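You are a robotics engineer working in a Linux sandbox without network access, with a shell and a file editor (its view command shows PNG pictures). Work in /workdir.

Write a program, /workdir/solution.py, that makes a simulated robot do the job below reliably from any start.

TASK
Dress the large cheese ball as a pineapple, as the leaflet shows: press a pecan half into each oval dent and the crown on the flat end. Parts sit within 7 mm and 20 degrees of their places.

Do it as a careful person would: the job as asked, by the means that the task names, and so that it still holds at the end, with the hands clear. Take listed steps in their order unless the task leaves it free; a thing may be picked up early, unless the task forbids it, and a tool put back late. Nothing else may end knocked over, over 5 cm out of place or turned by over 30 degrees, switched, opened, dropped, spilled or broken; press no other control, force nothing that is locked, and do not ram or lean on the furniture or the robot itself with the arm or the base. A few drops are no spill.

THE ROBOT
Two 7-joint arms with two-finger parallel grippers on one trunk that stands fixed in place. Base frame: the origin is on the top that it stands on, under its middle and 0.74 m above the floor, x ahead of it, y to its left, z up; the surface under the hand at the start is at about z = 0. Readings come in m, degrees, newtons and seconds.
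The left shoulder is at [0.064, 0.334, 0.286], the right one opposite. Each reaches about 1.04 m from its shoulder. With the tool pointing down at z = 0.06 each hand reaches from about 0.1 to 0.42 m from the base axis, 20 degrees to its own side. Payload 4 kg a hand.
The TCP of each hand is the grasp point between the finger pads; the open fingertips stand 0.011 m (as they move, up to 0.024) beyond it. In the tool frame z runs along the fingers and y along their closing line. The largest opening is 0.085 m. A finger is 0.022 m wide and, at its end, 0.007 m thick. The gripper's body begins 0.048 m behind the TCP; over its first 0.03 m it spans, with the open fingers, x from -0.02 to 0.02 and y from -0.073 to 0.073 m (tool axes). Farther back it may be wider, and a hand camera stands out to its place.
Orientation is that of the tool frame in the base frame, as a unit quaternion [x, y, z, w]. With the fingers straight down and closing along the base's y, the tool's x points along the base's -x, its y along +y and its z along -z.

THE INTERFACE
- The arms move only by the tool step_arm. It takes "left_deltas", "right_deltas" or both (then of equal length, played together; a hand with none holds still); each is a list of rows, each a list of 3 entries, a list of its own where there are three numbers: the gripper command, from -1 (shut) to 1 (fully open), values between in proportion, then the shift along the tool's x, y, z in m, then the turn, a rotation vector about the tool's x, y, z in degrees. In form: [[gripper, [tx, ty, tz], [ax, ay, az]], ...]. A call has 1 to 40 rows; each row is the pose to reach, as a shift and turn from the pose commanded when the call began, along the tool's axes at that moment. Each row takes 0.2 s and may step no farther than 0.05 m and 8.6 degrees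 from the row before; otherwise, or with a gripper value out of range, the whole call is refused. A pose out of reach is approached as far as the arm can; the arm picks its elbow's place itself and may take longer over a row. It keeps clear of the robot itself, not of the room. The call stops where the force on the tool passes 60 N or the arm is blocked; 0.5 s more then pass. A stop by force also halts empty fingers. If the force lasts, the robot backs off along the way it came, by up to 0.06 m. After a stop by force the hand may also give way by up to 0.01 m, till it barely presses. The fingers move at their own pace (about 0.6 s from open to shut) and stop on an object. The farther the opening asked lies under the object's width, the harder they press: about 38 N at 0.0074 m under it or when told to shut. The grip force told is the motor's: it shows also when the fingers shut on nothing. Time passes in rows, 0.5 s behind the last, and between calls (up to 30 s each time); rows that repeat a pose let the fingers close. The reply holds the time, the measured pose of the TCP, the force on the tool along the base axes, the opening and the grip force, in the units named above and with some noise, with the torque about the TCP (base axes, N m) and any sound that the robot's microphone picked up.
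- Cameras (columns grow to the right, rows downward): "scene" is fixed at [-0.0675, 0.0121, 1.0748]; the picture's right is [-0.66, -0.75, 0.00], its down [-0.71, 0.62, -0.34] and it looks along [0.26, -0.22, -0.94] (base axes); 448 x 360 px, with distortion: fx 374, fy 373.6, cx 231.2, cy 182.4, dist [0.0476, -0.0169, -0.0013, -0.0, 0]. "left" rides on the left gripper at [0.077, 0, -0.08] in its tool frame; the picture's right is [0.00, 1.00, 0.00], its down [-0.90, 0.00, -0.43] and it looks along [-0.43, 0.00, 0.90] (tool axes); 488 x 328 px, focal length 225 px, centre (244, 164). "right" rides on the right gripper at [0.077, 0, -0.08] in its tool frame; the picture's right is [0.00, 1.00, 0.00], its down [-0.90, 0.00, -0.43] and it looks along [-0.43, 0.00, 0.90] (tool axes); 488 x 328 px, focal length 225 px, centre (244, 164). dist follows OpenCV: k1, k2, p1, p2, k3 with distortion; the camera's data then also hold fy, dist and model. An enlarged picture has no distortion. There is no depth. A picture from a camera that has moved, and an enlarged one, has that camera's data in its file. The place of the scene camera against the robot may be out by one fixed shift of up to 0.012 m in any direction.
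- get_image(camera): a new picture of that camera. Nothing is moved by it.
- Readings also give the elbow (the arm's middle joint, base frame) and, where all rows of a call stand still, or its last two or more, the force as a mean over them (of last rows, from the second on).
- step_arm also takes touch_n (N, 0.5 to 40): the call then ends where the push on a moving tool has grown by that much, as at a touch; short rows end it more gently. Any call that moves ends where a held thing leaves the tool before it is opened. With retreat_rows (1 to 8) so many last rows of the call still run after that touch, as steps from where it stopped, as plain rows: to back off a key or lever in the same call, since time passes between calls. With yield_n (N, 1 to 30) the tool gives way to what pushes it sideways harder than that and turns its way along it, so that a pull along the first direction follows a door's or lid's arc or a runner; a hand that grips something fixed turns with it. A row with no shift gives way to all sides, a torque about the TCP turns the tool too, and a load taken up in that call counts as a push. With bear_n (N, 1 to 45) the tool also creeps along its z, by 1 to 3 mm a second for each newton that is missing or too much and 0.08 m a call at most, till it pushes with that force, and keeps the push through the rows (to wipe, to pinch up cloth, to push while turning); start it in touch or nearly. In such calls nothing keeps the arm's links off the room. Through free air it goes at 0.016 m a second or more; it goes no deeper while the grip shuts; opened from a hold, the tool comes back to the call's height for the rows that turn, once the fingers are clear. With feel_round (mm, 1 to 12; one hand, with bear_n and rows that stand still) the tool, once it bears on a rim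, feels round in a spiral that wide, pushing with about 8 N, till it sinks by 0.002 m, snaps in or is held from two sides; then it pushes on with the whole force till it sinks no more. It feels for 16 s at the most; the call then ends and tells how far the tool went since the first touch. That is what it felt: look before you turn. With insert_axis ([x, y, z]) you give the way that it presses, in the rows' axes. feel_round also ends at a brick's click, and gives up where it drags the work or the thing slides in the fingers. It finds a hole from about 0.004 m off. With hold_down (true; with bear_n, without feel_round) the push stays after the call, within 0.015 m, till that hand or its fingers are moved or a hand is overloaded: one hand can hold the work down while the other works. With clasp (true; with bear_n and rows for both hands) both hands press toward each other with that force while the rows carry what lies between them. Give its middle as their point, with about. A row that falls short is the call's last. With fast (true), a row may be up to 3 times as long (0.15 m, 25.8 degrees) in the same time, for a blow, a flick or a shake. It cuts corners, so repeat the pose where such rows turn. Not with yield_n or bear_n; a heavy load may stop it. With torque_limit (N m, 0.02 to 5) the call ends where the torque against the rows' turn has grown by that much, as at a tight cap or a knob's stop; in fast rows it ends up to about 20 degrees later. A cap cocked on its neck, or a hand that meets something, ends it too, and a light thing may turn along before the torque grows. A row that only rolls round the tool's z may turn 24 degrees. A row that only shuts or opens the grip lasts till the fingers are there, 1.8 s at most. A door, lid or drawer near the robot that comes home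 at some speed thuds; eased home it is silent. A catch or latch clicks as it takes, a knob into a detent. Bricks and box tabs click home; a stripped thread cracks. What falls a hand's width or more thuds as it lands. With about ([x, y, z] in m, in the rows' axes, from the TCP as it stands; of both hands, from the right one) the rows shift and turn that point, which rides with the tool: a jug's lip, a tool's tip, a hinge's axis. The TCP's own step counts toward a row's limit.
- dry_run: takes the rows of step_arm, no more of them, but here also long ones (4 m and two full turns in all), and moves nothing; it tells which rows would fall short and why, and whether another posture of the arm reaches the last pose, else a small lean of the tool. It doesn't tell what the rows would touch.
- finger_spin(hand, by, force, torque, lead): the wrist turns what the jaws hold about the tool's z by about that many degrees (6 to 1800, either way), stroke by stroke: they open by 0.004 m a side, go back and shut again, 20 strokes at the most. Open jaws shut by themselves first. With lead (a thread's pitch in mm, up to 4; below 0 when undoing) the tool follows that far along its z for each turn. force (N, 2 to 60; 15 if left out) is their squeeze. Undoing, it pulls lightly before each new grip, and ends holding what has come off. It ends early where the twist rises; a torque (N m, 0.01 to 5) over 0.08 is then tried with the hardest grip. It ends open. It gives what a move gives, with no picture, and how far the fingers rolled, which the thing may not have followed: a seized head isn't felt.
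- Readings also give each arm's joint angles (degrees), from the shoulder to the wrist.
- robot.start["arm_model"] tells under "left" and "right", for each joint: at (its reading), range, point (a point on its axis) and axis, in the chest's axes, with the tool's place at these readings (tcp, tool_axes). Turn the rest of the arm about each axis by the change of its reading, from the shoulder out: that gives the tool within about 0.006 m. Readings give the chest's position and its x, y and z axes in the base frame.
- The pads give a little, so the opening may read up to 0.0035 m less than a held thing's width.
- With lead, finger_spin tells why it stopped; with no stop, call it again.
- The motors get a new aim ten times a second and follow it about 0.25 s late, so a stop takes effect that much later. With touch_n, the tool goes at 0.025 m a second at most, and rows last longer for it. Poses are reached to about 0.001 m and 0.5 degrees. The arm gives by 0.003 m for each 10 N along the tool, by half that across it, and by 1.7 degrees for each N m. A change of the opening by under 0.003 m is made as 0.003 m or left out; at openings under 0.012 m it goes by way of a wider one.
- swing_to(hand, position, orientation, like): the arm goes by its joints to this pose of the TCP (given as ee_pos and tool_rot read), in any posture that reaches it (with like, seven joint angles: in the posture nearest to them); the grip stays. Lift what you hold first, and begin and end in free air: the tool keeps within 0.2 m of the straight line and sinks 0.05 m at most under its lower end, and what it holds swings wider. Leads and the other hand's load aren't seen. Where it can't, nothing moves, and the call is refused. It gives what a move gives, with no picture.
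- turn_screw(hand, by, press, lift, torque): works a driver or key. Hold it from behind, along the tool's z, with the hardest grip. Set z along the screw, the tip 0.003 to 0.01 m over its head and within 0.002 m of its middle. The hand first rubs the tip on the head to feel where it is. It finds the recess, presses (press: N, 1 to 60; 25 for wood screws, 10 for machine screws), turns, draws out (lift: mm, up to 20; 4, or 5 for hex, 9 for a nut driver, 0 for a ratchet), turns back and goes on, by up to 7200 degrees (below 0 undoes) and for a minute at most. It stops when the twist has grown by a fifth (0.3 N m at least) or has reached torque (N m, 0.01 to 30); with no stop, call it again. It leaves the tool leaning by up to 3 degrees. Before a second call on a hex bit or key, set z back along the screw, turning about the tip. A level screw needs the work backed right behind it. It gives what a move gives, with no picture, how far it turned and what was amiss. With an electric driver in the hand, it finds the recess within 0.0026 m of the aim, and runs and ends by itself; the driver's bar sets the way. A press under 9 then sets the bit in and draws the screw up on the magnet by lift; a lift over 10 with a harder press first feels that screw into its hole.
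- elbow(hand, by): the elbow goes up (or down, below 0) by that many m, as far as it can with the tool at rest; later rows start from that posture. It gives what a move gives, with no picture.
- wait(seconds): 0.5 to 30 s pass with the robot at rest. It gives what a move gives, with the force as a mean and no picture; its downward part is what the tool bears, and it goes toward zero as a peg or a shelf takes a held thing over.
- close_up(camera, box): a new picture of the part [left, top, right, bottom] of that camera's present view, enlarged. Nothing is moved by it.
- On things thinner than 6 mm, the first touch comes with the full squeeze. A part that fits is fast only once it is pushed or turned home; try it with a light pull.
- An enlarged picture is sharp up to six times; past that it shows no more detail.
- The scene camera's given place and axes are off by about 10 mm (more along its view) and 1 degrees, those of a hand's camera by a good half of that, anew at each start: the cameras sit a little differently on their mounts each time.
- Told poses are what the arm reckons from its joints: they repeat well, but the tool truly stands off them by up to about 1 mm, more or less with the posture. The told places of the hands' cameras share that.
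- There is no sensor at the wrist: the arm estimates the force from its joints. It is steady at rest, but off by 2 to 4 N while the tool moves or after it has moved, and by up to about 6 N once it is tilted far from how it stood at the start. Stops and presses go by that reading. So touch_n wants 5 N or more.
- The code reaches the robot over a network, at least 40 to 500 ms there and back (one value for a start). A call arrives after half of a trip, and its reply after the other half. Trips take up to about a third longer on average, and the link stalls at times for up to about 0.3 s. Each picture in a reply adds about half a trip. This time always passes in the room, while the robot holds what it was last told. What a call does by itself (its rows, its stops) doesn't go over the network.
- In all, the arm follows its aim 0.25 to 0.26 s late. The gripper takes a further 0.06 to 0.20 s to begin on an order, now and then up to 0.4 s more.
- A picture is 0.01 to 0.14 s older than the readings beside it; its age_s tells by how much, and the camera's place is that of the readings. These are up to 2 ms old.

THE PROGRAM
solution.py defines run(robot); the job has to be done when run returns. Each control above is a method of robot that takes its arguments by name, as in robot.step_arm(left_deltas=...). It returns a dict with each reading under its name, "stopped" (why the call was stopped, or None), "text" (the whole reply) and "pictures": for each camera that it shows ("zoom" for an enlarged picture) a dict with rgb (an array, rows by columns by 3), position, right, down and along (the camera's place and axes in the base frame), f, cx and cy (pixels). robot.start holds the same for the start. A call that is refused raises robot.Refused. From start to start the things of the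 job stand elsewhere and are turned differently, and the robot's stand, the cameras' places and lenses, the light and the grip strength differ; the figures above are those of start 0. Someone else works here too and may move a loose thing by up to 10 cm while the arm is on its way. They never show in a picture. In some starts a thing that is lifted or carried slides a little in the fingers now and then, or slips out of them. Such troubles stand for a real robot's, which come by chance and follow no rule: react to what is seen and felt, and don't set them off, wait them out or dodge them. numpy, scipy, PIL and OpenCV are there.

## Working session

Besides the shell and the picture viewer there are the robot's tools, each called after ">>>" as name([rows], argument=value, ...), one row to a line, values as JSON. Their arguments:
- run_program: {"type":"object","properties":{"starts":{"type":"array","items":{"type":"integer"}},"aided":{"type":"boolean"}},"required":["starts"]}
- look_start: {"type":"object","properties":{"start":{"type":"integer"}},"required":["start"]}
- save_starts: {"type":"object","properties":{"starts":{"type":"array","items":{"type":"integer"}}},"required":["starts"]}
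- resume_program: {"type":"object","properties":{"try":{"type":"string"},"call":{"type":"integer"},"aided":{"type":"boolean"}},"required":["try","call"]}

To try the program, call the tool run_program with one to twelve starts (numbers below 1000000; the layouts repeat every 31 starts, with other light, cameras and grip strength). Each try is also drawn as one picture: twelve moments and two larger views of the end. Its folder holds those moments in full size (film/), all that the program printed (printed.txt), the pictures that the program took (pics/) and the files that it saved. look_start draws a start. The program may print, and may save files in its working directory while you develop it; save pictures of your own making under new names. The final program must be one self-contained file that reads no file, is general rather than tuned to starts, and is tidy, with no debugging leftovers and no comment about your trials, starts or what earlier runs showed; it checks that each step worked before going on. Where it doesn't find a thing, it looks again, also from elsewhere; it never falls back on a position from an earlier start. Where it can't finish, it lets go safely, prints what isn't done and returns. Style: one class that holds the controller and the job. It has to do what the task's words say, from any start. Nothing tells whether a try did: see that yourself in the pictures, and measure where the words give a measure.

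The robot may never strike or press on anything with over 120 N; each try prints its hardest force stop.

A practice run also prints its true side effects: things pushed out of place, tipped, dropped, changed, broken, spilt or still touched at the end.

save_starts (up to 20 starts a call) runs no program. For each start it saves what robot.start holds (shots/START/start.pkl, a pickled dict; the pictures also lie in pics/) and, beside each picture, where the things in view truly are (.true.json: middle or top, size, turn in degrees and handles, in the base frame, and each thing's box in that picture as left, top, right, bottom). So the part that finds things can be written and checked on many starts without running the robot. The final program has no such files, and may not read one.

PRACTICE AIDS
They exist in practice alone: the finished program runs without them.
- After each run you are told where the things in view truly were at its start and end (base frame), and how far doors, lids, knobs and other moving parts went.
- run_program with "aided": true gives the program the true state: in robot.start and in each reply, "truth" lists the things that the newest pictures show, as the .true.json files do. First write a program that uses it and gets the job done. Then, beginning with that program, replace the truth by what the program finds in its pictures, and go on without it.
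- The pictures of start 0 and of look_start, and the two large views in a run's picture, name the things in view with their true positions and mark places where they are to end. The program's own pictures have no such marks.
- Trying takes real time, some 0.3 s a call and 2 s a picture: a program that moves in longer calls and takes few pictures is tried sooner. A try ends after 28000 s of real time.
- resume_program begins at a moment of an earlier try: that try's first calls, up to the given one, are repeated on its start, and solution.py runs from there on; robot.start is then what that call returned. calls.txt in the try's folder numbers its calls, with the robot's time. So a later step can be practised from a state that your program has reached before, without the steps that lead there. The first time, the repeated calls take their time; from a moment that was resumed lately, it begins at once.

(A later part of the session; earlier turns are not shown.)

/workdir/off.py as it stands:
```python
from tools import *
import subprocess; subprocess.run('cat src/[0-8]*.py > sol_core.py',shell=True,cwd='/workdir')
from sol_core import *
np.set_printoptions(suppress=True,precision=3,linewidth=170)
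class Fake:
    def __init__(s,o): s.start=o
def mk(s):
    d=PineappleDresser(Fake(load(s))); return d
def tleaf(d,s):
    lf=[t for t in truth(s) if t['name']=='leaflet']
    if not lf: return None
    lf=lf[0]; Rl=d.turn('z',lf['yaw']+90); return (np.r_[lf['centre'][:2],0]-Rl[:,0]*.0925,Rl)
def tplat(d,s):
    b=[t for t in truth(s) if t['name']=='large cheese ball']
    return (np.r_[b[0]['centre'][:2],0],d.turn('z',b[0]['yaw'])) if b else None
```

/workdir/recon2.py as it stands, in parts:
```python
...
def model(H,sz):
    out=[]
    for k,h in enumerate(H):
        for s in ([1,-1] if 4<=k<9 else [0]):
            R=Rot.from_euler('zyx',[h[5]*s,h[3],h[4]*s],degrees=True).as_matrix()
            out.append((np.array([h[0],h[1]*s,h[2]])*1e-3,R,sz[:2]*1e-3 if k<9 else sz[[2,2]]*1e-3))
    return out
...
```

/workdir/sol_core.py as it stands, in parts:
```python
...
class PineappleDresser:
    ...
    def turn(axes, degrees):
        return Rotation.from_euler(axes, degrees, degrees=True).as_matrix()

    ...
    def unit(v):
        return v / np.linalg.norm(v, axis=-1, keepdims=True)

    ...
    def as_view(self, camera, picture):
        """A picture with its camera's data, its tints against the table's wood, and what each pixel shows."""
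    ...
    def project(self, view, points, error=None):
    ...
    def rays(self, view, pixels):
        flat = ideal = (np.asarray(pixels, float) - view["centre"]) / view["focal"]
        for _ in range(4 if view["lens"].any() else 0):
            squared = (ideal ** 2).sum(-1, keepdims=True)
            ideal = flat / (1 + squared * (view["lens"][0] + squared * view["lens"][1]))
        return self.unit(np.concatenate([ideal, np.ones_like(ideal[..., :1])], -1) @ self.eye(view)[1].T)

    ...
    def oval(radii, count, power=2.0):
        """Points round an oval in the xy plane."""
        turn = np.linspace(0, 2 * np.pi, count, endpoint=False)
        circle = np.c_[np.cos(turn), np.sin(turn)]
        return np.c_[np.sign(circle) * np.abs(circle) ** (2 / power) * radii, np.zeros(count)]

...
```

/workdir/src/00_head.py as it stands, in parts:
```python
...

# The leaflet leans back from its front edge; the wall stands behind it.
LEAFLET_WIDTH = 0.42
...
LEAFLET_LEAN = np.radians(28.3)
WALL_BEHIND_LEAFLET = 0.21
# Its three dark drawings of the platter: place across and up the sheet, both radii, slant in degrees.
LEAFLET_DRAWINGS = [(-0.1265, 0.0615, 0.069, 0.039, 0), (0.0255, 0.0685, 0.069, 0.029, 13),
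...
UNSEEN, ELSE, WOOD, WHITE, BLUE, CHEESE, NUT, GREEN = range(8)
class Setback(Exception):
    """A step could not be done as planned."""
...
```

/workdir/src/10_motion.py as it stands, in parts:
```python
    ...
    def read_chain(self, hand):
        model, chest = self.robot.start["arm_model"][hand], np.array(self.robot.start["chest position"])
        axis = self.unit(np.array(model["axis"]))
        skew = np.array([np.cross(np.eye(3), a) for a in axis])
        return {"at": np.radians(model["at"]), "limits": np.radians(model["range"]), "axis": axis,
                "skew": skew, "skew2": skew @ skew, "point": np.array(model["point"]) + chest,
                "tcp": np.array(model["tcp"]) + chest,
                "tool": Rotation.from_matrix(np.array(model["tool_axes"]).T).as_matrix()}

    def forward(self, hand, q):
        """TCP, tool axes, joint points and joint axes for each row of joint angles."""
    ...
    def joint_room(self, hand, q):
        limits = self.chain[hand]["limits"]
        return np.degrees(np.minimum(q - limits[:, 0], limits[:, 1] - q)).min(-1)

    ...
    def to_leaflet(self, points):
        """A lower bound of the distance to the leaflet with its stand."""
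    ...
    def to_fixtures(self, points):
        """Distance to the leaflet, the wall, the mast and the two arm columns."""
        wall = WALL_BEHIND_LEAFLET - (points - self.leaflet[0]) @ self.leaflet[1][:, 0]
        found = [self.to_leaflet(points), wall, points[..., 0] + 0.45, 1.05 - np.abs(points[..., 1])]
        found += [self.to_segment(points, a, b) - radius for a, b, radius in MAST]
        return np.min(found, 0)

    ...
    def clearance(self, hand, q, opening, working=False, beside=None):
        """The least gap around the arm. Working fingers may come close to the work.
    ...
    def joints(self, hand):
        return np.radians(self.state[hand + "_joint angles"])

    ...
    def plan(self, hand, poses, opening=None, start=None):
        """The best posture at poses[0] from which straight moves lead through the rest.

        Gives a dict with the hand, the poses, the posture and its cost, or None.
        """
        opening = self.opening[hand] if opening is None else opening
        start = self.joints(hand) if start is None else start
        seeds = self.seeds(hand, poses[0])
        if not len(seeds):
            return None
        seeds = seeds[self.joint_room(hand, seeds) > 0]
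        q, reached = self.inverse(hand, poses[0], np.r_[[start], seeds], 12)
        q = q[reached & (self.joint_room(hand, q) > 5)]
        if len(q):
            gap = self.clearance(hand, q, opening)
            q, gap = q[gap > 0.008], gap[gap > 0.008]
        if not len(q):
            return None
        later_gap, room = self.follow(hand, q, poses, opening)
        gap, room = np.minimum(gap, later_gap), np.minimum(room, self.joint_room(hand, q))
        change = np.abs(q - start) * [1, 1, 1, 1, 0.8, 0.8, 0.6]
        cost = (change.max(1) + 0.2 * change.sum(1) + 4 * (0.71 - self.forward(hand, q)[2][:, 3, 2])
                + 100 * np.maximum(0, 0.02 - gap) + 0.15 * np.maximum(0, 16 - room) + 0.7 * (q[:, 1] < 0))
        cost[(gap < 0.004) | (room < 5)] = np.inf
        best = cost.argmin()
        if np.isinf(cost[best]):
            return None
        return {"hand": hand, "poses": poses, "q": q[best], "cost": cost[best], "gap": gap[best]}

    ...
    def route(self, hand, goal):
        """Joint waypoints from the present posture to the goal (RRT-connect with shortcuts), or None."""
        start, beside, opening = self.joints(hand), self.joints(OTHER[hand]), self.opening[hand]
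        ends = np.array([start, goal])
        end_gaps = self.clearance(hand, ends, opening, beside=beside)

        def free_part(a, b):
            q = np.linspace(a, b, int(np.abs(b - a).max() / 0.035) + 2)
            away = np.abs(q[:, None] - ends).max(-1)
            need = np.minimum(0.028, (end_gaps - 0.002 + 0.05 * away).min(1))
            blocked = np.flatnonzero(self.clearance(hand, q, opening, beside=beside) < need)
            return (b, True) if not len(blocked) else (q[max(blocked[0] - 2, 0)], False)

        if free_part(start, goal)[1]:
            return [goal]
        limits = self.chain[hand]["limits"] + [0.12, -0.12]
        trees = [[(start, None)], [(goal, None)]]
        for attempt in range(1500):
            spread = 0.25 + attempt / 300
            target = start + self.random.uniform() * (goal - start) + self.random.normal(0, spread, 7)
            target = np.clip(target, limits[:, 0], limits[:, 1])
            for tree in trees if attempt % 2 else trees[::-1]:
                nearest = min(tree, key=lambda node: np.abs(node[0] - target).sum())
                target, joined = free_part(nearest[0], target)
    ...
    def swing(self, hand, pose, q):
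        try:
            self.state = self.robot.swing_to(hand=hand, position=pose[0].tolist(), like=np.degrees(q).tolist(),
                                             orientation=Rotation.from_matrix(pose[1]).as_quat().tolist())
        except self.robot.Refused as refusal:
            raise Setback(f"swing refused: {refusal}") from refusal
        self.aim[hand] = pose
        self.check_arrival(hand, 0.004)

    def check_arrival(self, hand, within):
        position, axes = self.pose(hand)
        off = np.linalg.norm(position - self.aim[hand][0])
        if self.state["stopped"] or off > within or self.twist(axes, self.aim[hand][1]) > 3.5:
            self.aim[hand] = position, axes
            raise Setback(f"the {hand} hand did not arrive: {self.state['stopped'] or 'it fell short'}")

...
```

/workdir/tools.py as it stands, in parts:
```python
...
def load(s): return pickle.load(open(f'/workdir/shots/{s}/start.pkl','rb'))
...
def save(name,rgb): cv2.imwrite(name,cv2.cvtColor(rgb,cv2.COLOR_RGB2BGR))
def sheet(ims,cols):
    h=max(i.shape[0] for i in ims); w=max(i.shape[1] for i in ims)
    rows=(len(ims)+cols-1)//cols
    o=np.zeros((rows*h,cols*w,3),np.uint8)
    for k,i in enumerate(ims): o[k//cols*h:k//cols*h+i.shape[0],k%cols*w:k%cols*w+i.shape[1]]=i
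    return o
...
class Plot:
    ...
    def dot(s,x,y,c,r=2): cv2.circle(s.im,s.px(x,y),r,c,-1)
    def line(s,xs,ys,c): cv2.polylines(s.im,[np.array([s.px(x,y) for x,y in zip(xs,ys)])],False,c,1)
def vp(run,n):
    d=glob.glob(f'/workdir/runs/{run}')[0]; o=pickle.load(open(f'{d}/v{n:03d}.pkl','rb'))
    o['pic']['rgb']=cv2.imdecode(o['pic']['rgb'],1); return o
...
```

View /workdir/v/a.png

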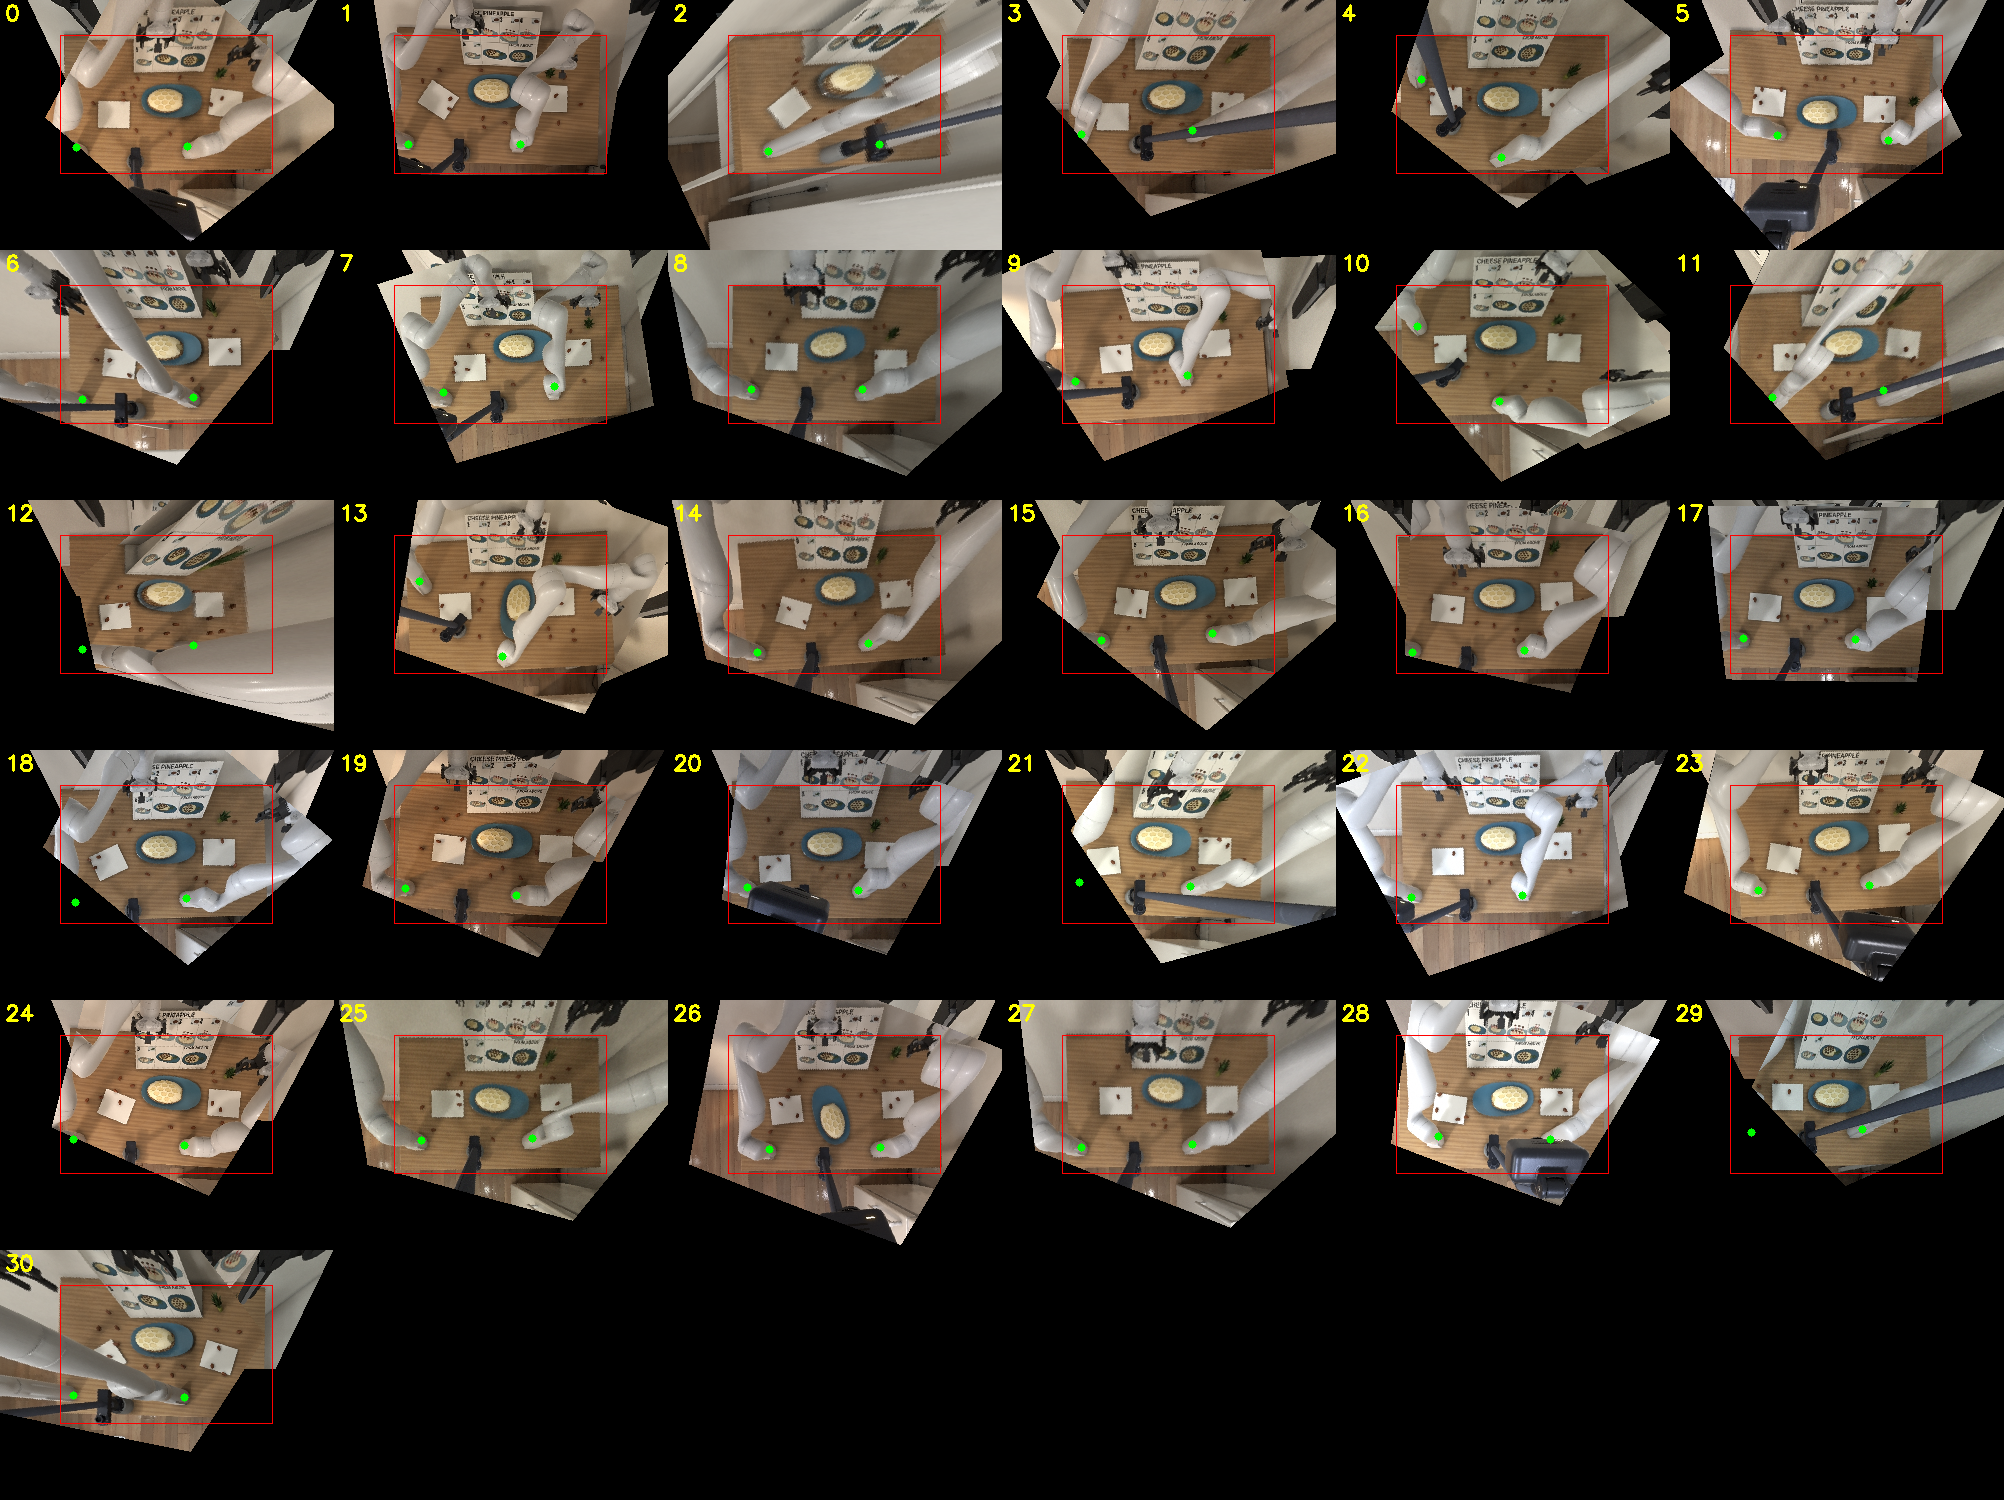

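```bash
cd /workdir && python3 - <<'EOF'
s=open('src/00_head.py').read()
s=s.replace('''WALL_BEHIND_LEAFLET = 0.21
''','''TABLE = np.array([[-0.64, -0.62], [0.19, 0.62]])  # two corners, in the leaflet's frame
FREE_ROOM = np.array([[-0.73, -0.69], [0.21, 0.95]])  # walls and furniture may stand beyond this
''')
s=s.replace("# The leaflet leans back from its front edge; the wall stands behind it.","# The leaflet leans back from its front edge, at the far side of the table.")
open('src/00_head.py','w').write(s)
s=open('src/10_motion.py').read()
s=s.replace('''        wall = WALL_BEHIND_LEAFLET - (points - self.leaflet[0]) @ self.leaflet[1][:, 0]
        found = [self.to_leaflet(points), wall, points[..., 0] + 0.45, 1.05 - np.abs(points[..., 1])]
''','''        plan = ((points - self.leaflet[0]) @ self.leaflet[1])[..., :2]
        walls = np.minimum(plan - FREE_ROOM[0], FREE_ROOM[1] - plan).min(-1) - 0.05 * np.abs(plan[..., 1]) * (plan[..., 0] > 0)
        found = [self.to_leaflet(points), walls]
''').replace("Distance to the leaflet, the wall, the mast and the two arm columns.","Distance to the leaflet, the walls and the mast.")
s=s.replace('''        return {"at": np.radians(model["at"]), "limits": np.radians(model["range"]), "axis": axis,''','''        limits = np.radians(model["range"])
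        limits[1, 0], limits[2] = -0.6, (-2.1, 2.1)  # the elbow stays up and in front, where swings keep to their plan
        return {"at": np.radians(model["at"]), "limits": limits, "axis": axis,''')
s=s.replace("q = q[reached & (self.joint_room(hand, q) > 5)]","q = q[reached & (self.joint_room(hand, q) > 9)]")
s=s.replace('''        end_gaps = self.clearance(hand, ends, opening, beside=beside)
''','''        end_gaps = self.clearance(hand, ends, opening, beside=beside)
        highest = max(-0.35, self.forward(hand, ends)[1][:, 2, 2].max() + 0.1)  # the fingers keep pointing down
''')
s=s.replace('''            blocked = np.flatnonzero(self.clearance(hand, q, opening, beside=beside) < need)
''','''            blocked = np.flatnonzero((self.clearance(hand, q, opening, beside=beside) < need)
                                     | (self.forward(hand, q)[1][:, 2, 2] > highest))
''')
s=s.replace('''limits = self.chain[hand]["limits"] + [0.12, -0.12]''','''limits = self.chain[hand]["limits"] + [0.2, -0.2]''')
s=s.replace('''        self.aim[hand] = pose
        self.check_arrival(hand, 0.004)
''','''        self.aim[hand] = pose
        self.check_arrival(hand, 0.004)
        if np.abs(self.joints(hand) - q).max() > 0.6:
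            raise Setback(f"the {hand} arm took another posture")
''')
open('src/10_motion.py','w').write(s)
EOF
python3 - <<'EOF'
import sys; sys.path.insert(0,'/workdir')
from tools import *
Q=np.array([[load(s)[h+'_joint angles'] for h in ('left','right')] for s in range(31)])
print(Q.min(0)); print(Q.max(0))
ims=[]
pal=np.array([[0,0,0],[60,60,60],[200,140,60],[255,255,255],[0,0,255],[255,255,0],[255,0,0],[0,255,0]],np.uint8)
for run,ns in (('037_start2',(18,20,22,24,26,28,48,50,52)),('037_start7',(16,18,20,22,24,26,46,48,50)),('037_start13',(42,44,46,54,56,58))):
    for n in ns:
        im=vp(run,n)['pic']['rgb'].copy(); im=cv2.resize(im,None,fx=.66,fy=.66,interpolation=cv2.INTER_AREA); cv2.putText(im,run[-2:]+':'+str(n),(5,20),0,.6,(255,0,0),2); ims.append(im)
save('/workdir/v/a.png',sheet(ims,6))
EOF
```

```text
[[   0.6   15.7  -41.1   23.7  -10.5   70.3  125. ]
 [ -58.2  -37.2  -71.8   75.5  -18.9   69.  -154.8]]
[[ 54.2  51.4  17.5  86.2  21.8 105.5 147.4]
 [105.5  30.7  70.7 100.5  35.   95.  144.5]]
```

View /workdir/v/a.png

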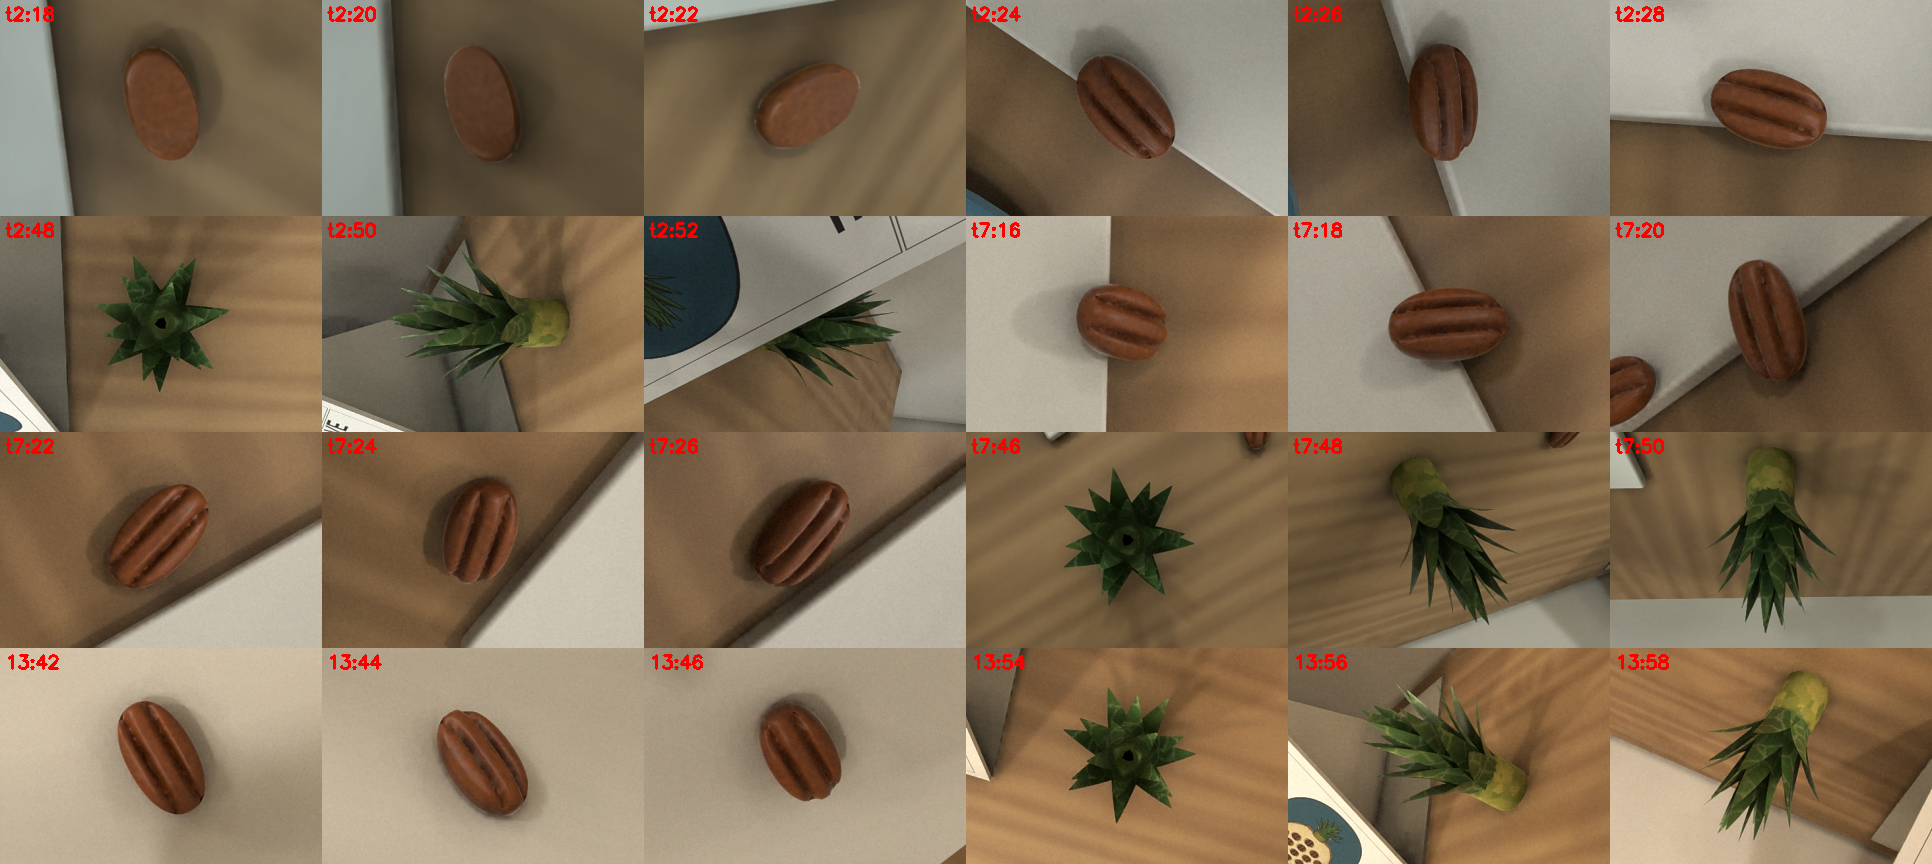

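```bash
cd /workdir && cat > src/30_pecans.py <<'EOF'

    # ------------------------------------------------------------------ measuring pecans

    @staticmethod
    def pecan_reach(directions):
        """How far a pecan reaches from its middle along each of these directions of its own frame."""
        wide = np.hypot(PECAN_RADII[0] * directions[..., 0], PECAN_RADII[1] * directions[..., 1])
        return (wide[..., None] * PECAN_PROFILE[:, 1] + directions[..., 2:] * PECAN_PROFILE[:, 0]).max(-1)

    def nut_outlines(self, view, per_mm):
        """The outlines of the nut-coloured patches, those of touching pecans cut apart at their waist."""
        size = 2 * int(0.8 * per_mm) + 1
        disc = cv2.getStructuringElement(cv2.MORPH_ELLIPSE, (size, size))
        mask = cv2.morphologyEx((view["kinds"] == NUT).astype(np.uint8), cv2.MORPH_CLOSE, disc)
        mask = cv2.morphologyEx(mask, cv2.MORPH_OPEN, disc)
        for outline in cv2.findContours(mask, cv2.RETR_EXTERNAL, cv2.CHAIN_APPROX_NONE)[0]:
            points = outline[:, 0].astype(float)
            hull = cv2.convexHull(outline)
            if cv2.contourArea(hull) > 600 * per_mm ** 2:
                depth = np.array([cv2.pointPolygonTest(hull, point, True) for point in points])
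                first = depth.argmax()
                steps = np.abs(np.arange(len(points)) - first)
                far = np.minimum(steps, len(points) - steps) > 40 * per_mm
                if far.any() and depth[first] > 2 * per_mm:
                    second = np.where(far, np.linalg.norm(points - points[first], axis=1), np.inf).argmin()
                    cv2.line(mask, outline[first, 0].tolist(), outline[second, 0].tolist(), 0, 2)
        return [outline[:, 0] for outline in cv2.findContours(mask, cv2.RETR_EXTERNAL, cv2.CHAIN_APPROX_NONE)[0]]

    def sight_pecan(self, view, near, within):
        """What an enlarged view tells of the pecan nearest to a point, or None.

        Gives the eye, the ray to its middle, the planes through the eye that touch its outline, and how grooved it is.
        """
        eye = self.eye(view)[0]
        per_mm = view["focal"][0] / ((near - eye) @ view["axes"][:, 2]) / 1000
        size = np.array(view["kinds"].shape[::-1])
        outlines = [outline for outline in self.nut_outlines(view, per_mm)
                    if 130 < cv2.contourArea(outline) / per_mm ** 2 < 750
                    and outline.min() > 0 and (outline < size - 1).all()]
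        offsets = [np.linalg.norm(outline.mean(0) - self.project(view, near)) / per_mm / 1000 for outline in outlines]
        if not outlines or min(offsets) > within:
            return None
        hull = cv2.convexHull(outlines[np.argmin(offsets)])[:, 0]
        outward = self.oval(1, 36)[:, :2]
        touch = outward * ((hull @ outward.T).max(0) + 0.3)[:, None]
        along = outward[:, ::-1] * [-1, 1]
        touch += along * (along @ hull.mean(0))[:, None]
        planes = self.unit(np.cross(self.rays(view, touch + 20 * along), self.rays(view, touch - 20 * along)))
        inner = cv2.fillConvexPoly(np.zeros(size[::-1], np.uint8), hull, 1)
        inner = cv2.erode(inner, np.ones((int(5 * per_mm),) * 2))
        light = view["light"]
        ridges = cv2.GaussianBlur(light, (0, 0), 0.5 * per_mm) - cv2.GaussianBlur(light, (0, 0), 1.2 * per_mm)
        moments = cv2.moments(hull)
        return {"eye": eye, "ray": self.rays(view, np.array([moments["m10"], moments["m01"]]) / moments["m00"]),
                "planes": planes, "grooves": ridges[inner > 0].std()}
EOF
cat >> src/00_head.py.tmp <<'EOF'
EOF
rm src/00_head.py.tmp
python3 - <<'EOF'
s=open('/workdir/src/00_head.py').read()
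s=s.replace('''# The leaflet leans''','''# A pecan half, from its middle: x along it, z out of its grooved dome.
PECAN_RADII = (0.015, 0.009)
PECAN_PROFILE = np.array([[-0.0045, 0.9], [0, 1], [0.0045, 0.3]])  # height, share of the radii

# The leaflet leans''')
open('/workdir/src/00_head.py','w').write(s)
EOF
cat >> off.py <<'EOF'
def restore(run,n,d=None):
    o=vp(run,n); s=int(run.split('start')[1])%31; d=d or mk(s)
    d.wood=o['wood']; d.mount_error=o['mount']; d.platter=o['platter']; d.leaflet=o['leaflet']; d.filled=o['filled']; d.state=o['state']
    v=d.as_view(o['camera'],o['pic']); return d,v,o
EOF
cat > t.py <<'EOF'
from off import *
G=[]
for run in ('037_start2','037_start7','037_start13','042_start13'):
    cur=None
    for f in sorted(glob.glob(f'runs/{run}/v*.pkl')):
        n=int(f[-7:-4]); o=vp(run,n)
        if o['radius']!=.028: continue
        d,v,o=restore(run,n); sg=d.sight_pecan(v,o['point'],.01)
        t=min([t for t in o['truth'] if t['name']=='pecan half'],key=lambda t:np.linalg.norm(t['centre']-o['point']))
        if sg is None: print('none',run,n); continue
        if cur is None or (cur[0]!=o['point']).any(): cur=(o['point'],t,[]); G.append(cur)
        cur[2].append(sg)
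pickle.dump(G,open('v/G.pkl','wb'))
Z=np.array([-4.5,-4.1,-3.2,-2,0,1.5,2.8,3.8,4.5])
def res(x,per=False):
    a,b=x[:2]; sh=x[2:11]; out=[]
    for k,(c,t,S) in enumerate(G):
        p=x[11+6*k:17+6*k]; R=Rotation.from_rotvec(p[3:]).as_matrix()@d.turn('zx',[0,180*(t['tilt']>90)]); R=Rotation.from_rotvec([p[3],p[4],0]).as_matrix()@d.turn('z',t['yaw']+np.degrees(p[5]))@d.turn('x',180*(t['tilt']>90))
        r=[]
        for s in S:
            m=s['planes']; l=m@R; h=(np.hypot(a*l[:,0],b*l[:,1])[:,None]*sh+l[:,2:]*Z).max(1)
            e=m@(c*1e3+p[:3]-s['eye']*1e3)+h; e-=m@np.linalg.lstsq(m,e,rcond=.05)[0]*.9; r.append(e)
        out.append(np.r_[np.concatenate(r),p[3:5]*(30 if t['tilt']%180==0 else 0)])
    return out if per else np.concatenate(out+[np.diff(sh,2)*.3,[(sh.max()-1)*30]])
x0=np.r_[15,9,[.85,.93,.98,1,.97,.88,.7,.5,.25],np.zeros(6*len(G))]
print(np.median(res(x0)))
s=least_squares(res,x0,loss='soft_l1',f_scale=.2); print(s.x[:11])
for k,(r,(c,t,S)) in enumerate(zip(res(s.x,True),G)): p=s.x[11+6*k:17+6*k]; print(t['tilt'],len(S),p[:3].round(1),np.degrees(p[3:]).round(1),r.std().round(2),[round(float(q['grooves']),3) for q in S])
EOF
python3 t.py
```

```text
-0.06477139055826396
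[15.325  9.045  0.957  0.972  0.989  1.     0.997  0.959  0.815  0.658  0.496]
180 3 [ 1.2  0.4 -0.6] [-0.8  0.2 -0.2] 0.15 [0.013, 0.017, 0.027]
0 3 [ 0.6 -0.2 -1. ] [-0.  -0.7  0.5] 0.21 [0.128, 0.087, 0.095]
0 3 [ 0.5  0.8 -1. ] [-0.2  0.2  0.2] 0.17 [0.125, 0.134, 0.111]
0 3 [-0.3 -0.1 -1.8] [ 0.1 -0.   0.2] 0.15 [0.154, 0.093, 0.113]
0 3 [-0.8 -0.2 -1.1] [-0.1 -0.1  0.1] 0.15 [0.116, 0.073, 0.149]
31 3 [ 0.4 -0.6  2.2] [-26.9  12.6  -1. ] 0.27 [0.09, 0.127, 0.092]
0 3 [-0.4 -1.5  0.4] [ 0.3  0.1 -0.2] 0.16 [0.149, 0.147, 0.154]
0 3 [-0.1 -0.9  0.8] [ 0.2 -0.1  0.2] 0.2 [0.096, 0.087, 0.112]
0 3 [-0.4 -0.1 -0.6] [-0.1  0.  -0.5] 0.15 [0.186, 0.125, 0.143]
0 3 [-0.1 -0.4 -1.3] [-0.   0.1 -0.7] 0.15 [0.123, 0.099, 0.112]
0 3 [1.3 0.  0.5] [-0.2  0.1  0.1] 0.18 [0.136, 0.08, 0.143]
0 3 [ 0.8 -0.2  0.2] [-0.1  0.1 -0.9] 0.14 [0.105, 0.145, 0.137]
0 3 [ 0.4 -0.3 -0.8] [-0.1 -0.  -1.3] 0.15 [0.109, 0.105, 0.103]
0 3 [-0.  -0.9 -0.2] [-0.2  0.  -0.3] 0.19 [0.135, 0.081, 0.104]
0 3 [ 0.1 -0.7 -0.5] [-0.4  0.1 -0.3] 0.13 [0.116, 0.116, 0.078]
0 3 [ 1.1 -0.1  0.3] [ 0.   0.1 -0.3] 0.16 [0.115, 0.159, 0.138]
0 3 [-0.  -1.  -1.2] [-0.1 -0.1 -0.6] 0.14 [0.125, 0.102, 0.077]
```

```bash
cd /workdir && cat > t.py <<'EOF'
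from off import *
P=[Plot((-.8,.3),(-.9,.4))]
for run,ns in (('037_start2',(48,50)),('037_start7',(46,48,50)),('037_start13',(54,56,58))):
    for n in ns:
        d,v,o=restore(run,n)
        for r,b in zip(v['red'][::4,::4].ravel(),v['blue'][::4,::4].ravel()): P[0].dot(r,b,(0,0,0),0)
        stub=d.project(v,np.r_[o['point'][:2],.01]); u=stub.astype(int); print(run,n,v['red'][u[1],u[0]],v['blue'][u[1],u[0]],v['light'][u[1],u[0]])
save('v/a.png',P[0].im)
EOF
python3 t.py
```

```text
037_start2 48 -0.053315878 0.42648494 1.6265471
037_start2 50 -0.18207216 -0.42424536 4.547835
037_start7 46 -0.24553812 0.37690318 1.4472821
037_start7 48 -0.17807388 -0.5152409 4.1704245
037_start7 50 -0.14029455 -0.38396168 4.604801
037_start13 54 -0.17269123 0.34251297 1.5394472
037_start13 56 -0.18441725 -0.47304916 4.666835
037_start13 58 -0.17416763 -0.39333344 4.9578543
```

View /workdir/v/a.png

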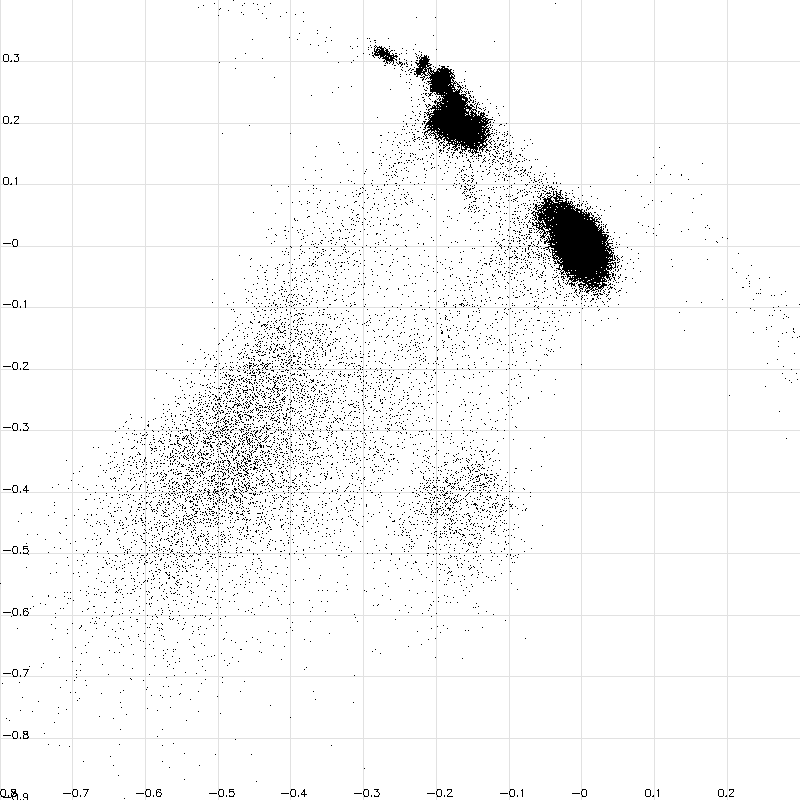

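```bash
cd /workdir; ls; wc -l src/*; cat mk.sh; cat src/00_head.py src/05_init.py
```

```text
M0.npy
base.py
dev1.py
dev2.py
dev3.py
dev4.py
dev_base.py
dev_exp.py
mk.sh
off.py
pics
plot_layouts.py
recon.py
recon2.py
runs
shots
sol_core.py
solution.py
src
start0
t.py
t2.py
tools.py
v
   71 src/00_head.py
   16 src/05_init.py
  415 src/10_motion.py
  113 src/20_views.py
  166 src/25_scene.py
   55 src/30_pecans.py
  836 total
#!/bin/bash
cd /workdir; cat src/[0-8]*.py > sol_core.py; cat sol_core.py dev_base.py $1 > solution.py; python3 -c "import ast;ast.parse(open('solution.py').read())"
"""Dress the cheese ball as a pineapple: 14 pecan halves, row by row, then the crown.

Lengths are in metres. A pose is a pair (position, rotation matrix) in the base frame.
"""
import cv2
import numpy as np
from scipy.ndimage import map_coordinates
from scipy.optimize import least_squares
from scipy.spatial.transform import Rotation

HANDS = ("left", "right")
OTHER = {"left": "right", "right": "left"}
UP = np.array([0.0, 0.0, 1.0])
DOWN = np.diag([-1.0, 1.0, -1.0])  # fingers straight down, closing along y

# The hand.
FULL_OPENING = 0.085
CAMERA_AT = np.array([0.077, 0.0, -0.08])
CAMERA_AXES = Rotation.from_matrix(np.array([[0, 1, 0], [-0.9, 0, -0.43], [-0.43, 0, 0.9]]).T).as_matrix()
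AIM_OFF_FINGERS = 11  # degrees from the tool's z to the middle of the part of the picture that the fingers leave free
HAND_SPHERES = np.array([  # x, y, z, radius in the tool frame
    [0, 0, -0.078, 0.034], [0, 0.046, -0.088, 0.025], [0, -0.046, -0.088, 0.025],
    [0, 0, -0.128, 0.041], [0, 0, -0.165, 0.040], [0, 0, -0.205, 0.040], [0, 0, -0.250, 0.042],
    [0.080, 0, -0.104, 0.026], [-0.041, 0, -0.113, 0.024],
    [0.055, 0.024, -0.164, 0.028], [0.055, -0.024, -0.164, 0.028]])

# The mast of the robot's head, as capsules: one end, other end, radius.
MAST = [((0, 0, 0), (0, 0, 0.05), 0.054), ((-0.125, 0, 0.103), (0.075, 0, 0.103), 0.031),
        ((0, 0, 0.11), (-0.16, 0, 0.80), 0.024), ((-0.16, -0.05, 0.95), (-0.16, 0.05, 0.95), 0.16)]

# The ball in the platter's frame (x towards the flat end), in the leaflet's order.
# Each dent: x, y, z in mm, then pitch and roll of its floor in degrees.
DENTS = [(-25.6, 0, 56.6, 1.6, 0), (-67.6, 0, 54.3, -8.7, 0),
         (16.4, 0, 51.8, 12.2, 0), (-109.7, 0, 43.4, -23.0, 0),
         (-46.6, 25.8, 52.8, -3.6, -17.0), (-46.6, -25.8, 52.8, -3.6, 17.0),
         (-4.6, 25.8, 51.5, 7.1, -17.2), (-4.6, -25.8, 51.5, 7.1, 17.2),
         (-88.5, 25.7, 46.2, -15.6, -19.5), (-88.5, -25.7, 46.2, -15.6, 19.5),
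         (-25.6, 48.5, 42.6, 1.9, -36.3), (-25.6, -48.5, 42.6, 1.9, 36.3),
         (-67.4, 48.6, 39.6, -9.8, -38.8), (-67.4, -48.6, 39.6, -9.8, 38.8)]
DENT_RADII = (0.0165, 0.0100)
SEAT = (60.2, 0, 26.7, 60.0, 0)  # the round mark on the flat end
BALL_CENTRE = np.array([-0.032, 0.0, 0.012])
BALL_RADII = np.array([0.107, 0.068, 0.046])
PLATTER_RADII = np.array([0.18, 0.10])
BOARD_HEIGHT = 0.008

# A pecan half, from its middle: x along it, z out of its grooved dome.
PECAN_RADII = (0.015, 0.009)
PECAN_PROFILE = np.array([[-0.0045, 0.9], [0, 1], [0.0045, 0.3]])  # height, share of the radii

# The leaflet leans back from its front edge, at the far side of the table.
LEAFLET_WIDTH = 0.42
LEAFLET_LENGTH = 0.30
LEAFLET_LEAN = np.radians(28.3)
TABLE = np.array([[-0.64, -0.62], [0.19, 0.62]])  # two corners, in the leaflet's frame
FREE_ROOM = np.array([[-0.73, -0.69], [0.21, 0.95]])  # walls and furniture may stand beyond this
# Its three dark drawings of the platter: place across and up the sheet, both radii, slant in degrees.
LEAFLET_DRAWINGS = [(-0.1265, 0.0615, 0.069, 0.039, 0), (0.0255, 0.0685, 0.069, 0.029, 13),
                    (0.1515, 0.190, 0.045, 0.019, 14)]

# What a pixel can show.
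UNSEEN, ELSE, WOOD, WHITE, BLUE, CHEESE, NUT, GREEN = range(8)


class Setback(Exception):
    """A step could not be done as planned."""


class PineappleDresser:
    """Controls both arms and does the job."""

    def __init__(self, robot):
        self.robot = robot
        self.state = robot.start
        self.random = np.random.default_rng(1)
        self.chain = {hand: self.read_chain(hand) for hand in HANDS}
        self.aim = {hand: self.pose(hand) for hand in HANDS}
        self.opening = {hand: FULL_OPENING for hand in HANDS}
        self.mount_error = {camera: np.zeros(6) for camera in HANDS + ("scene",)}
        self.hands = HANDS  # those whose cameras can be trusted
        self.active = "left"  # the hand that is not parked
        self.filled = set()  # the dents that hold a pecan
        self.wood = {}  # each camera's colour of the table, as its white balance
        self.leaflet = None  # pose of the middle of its front edge, x towards the wall
        self.platter = None  # pose of its middle on the table
        self.crown_axis = None  # both ends of the crown's core, for keeping clear of it
```

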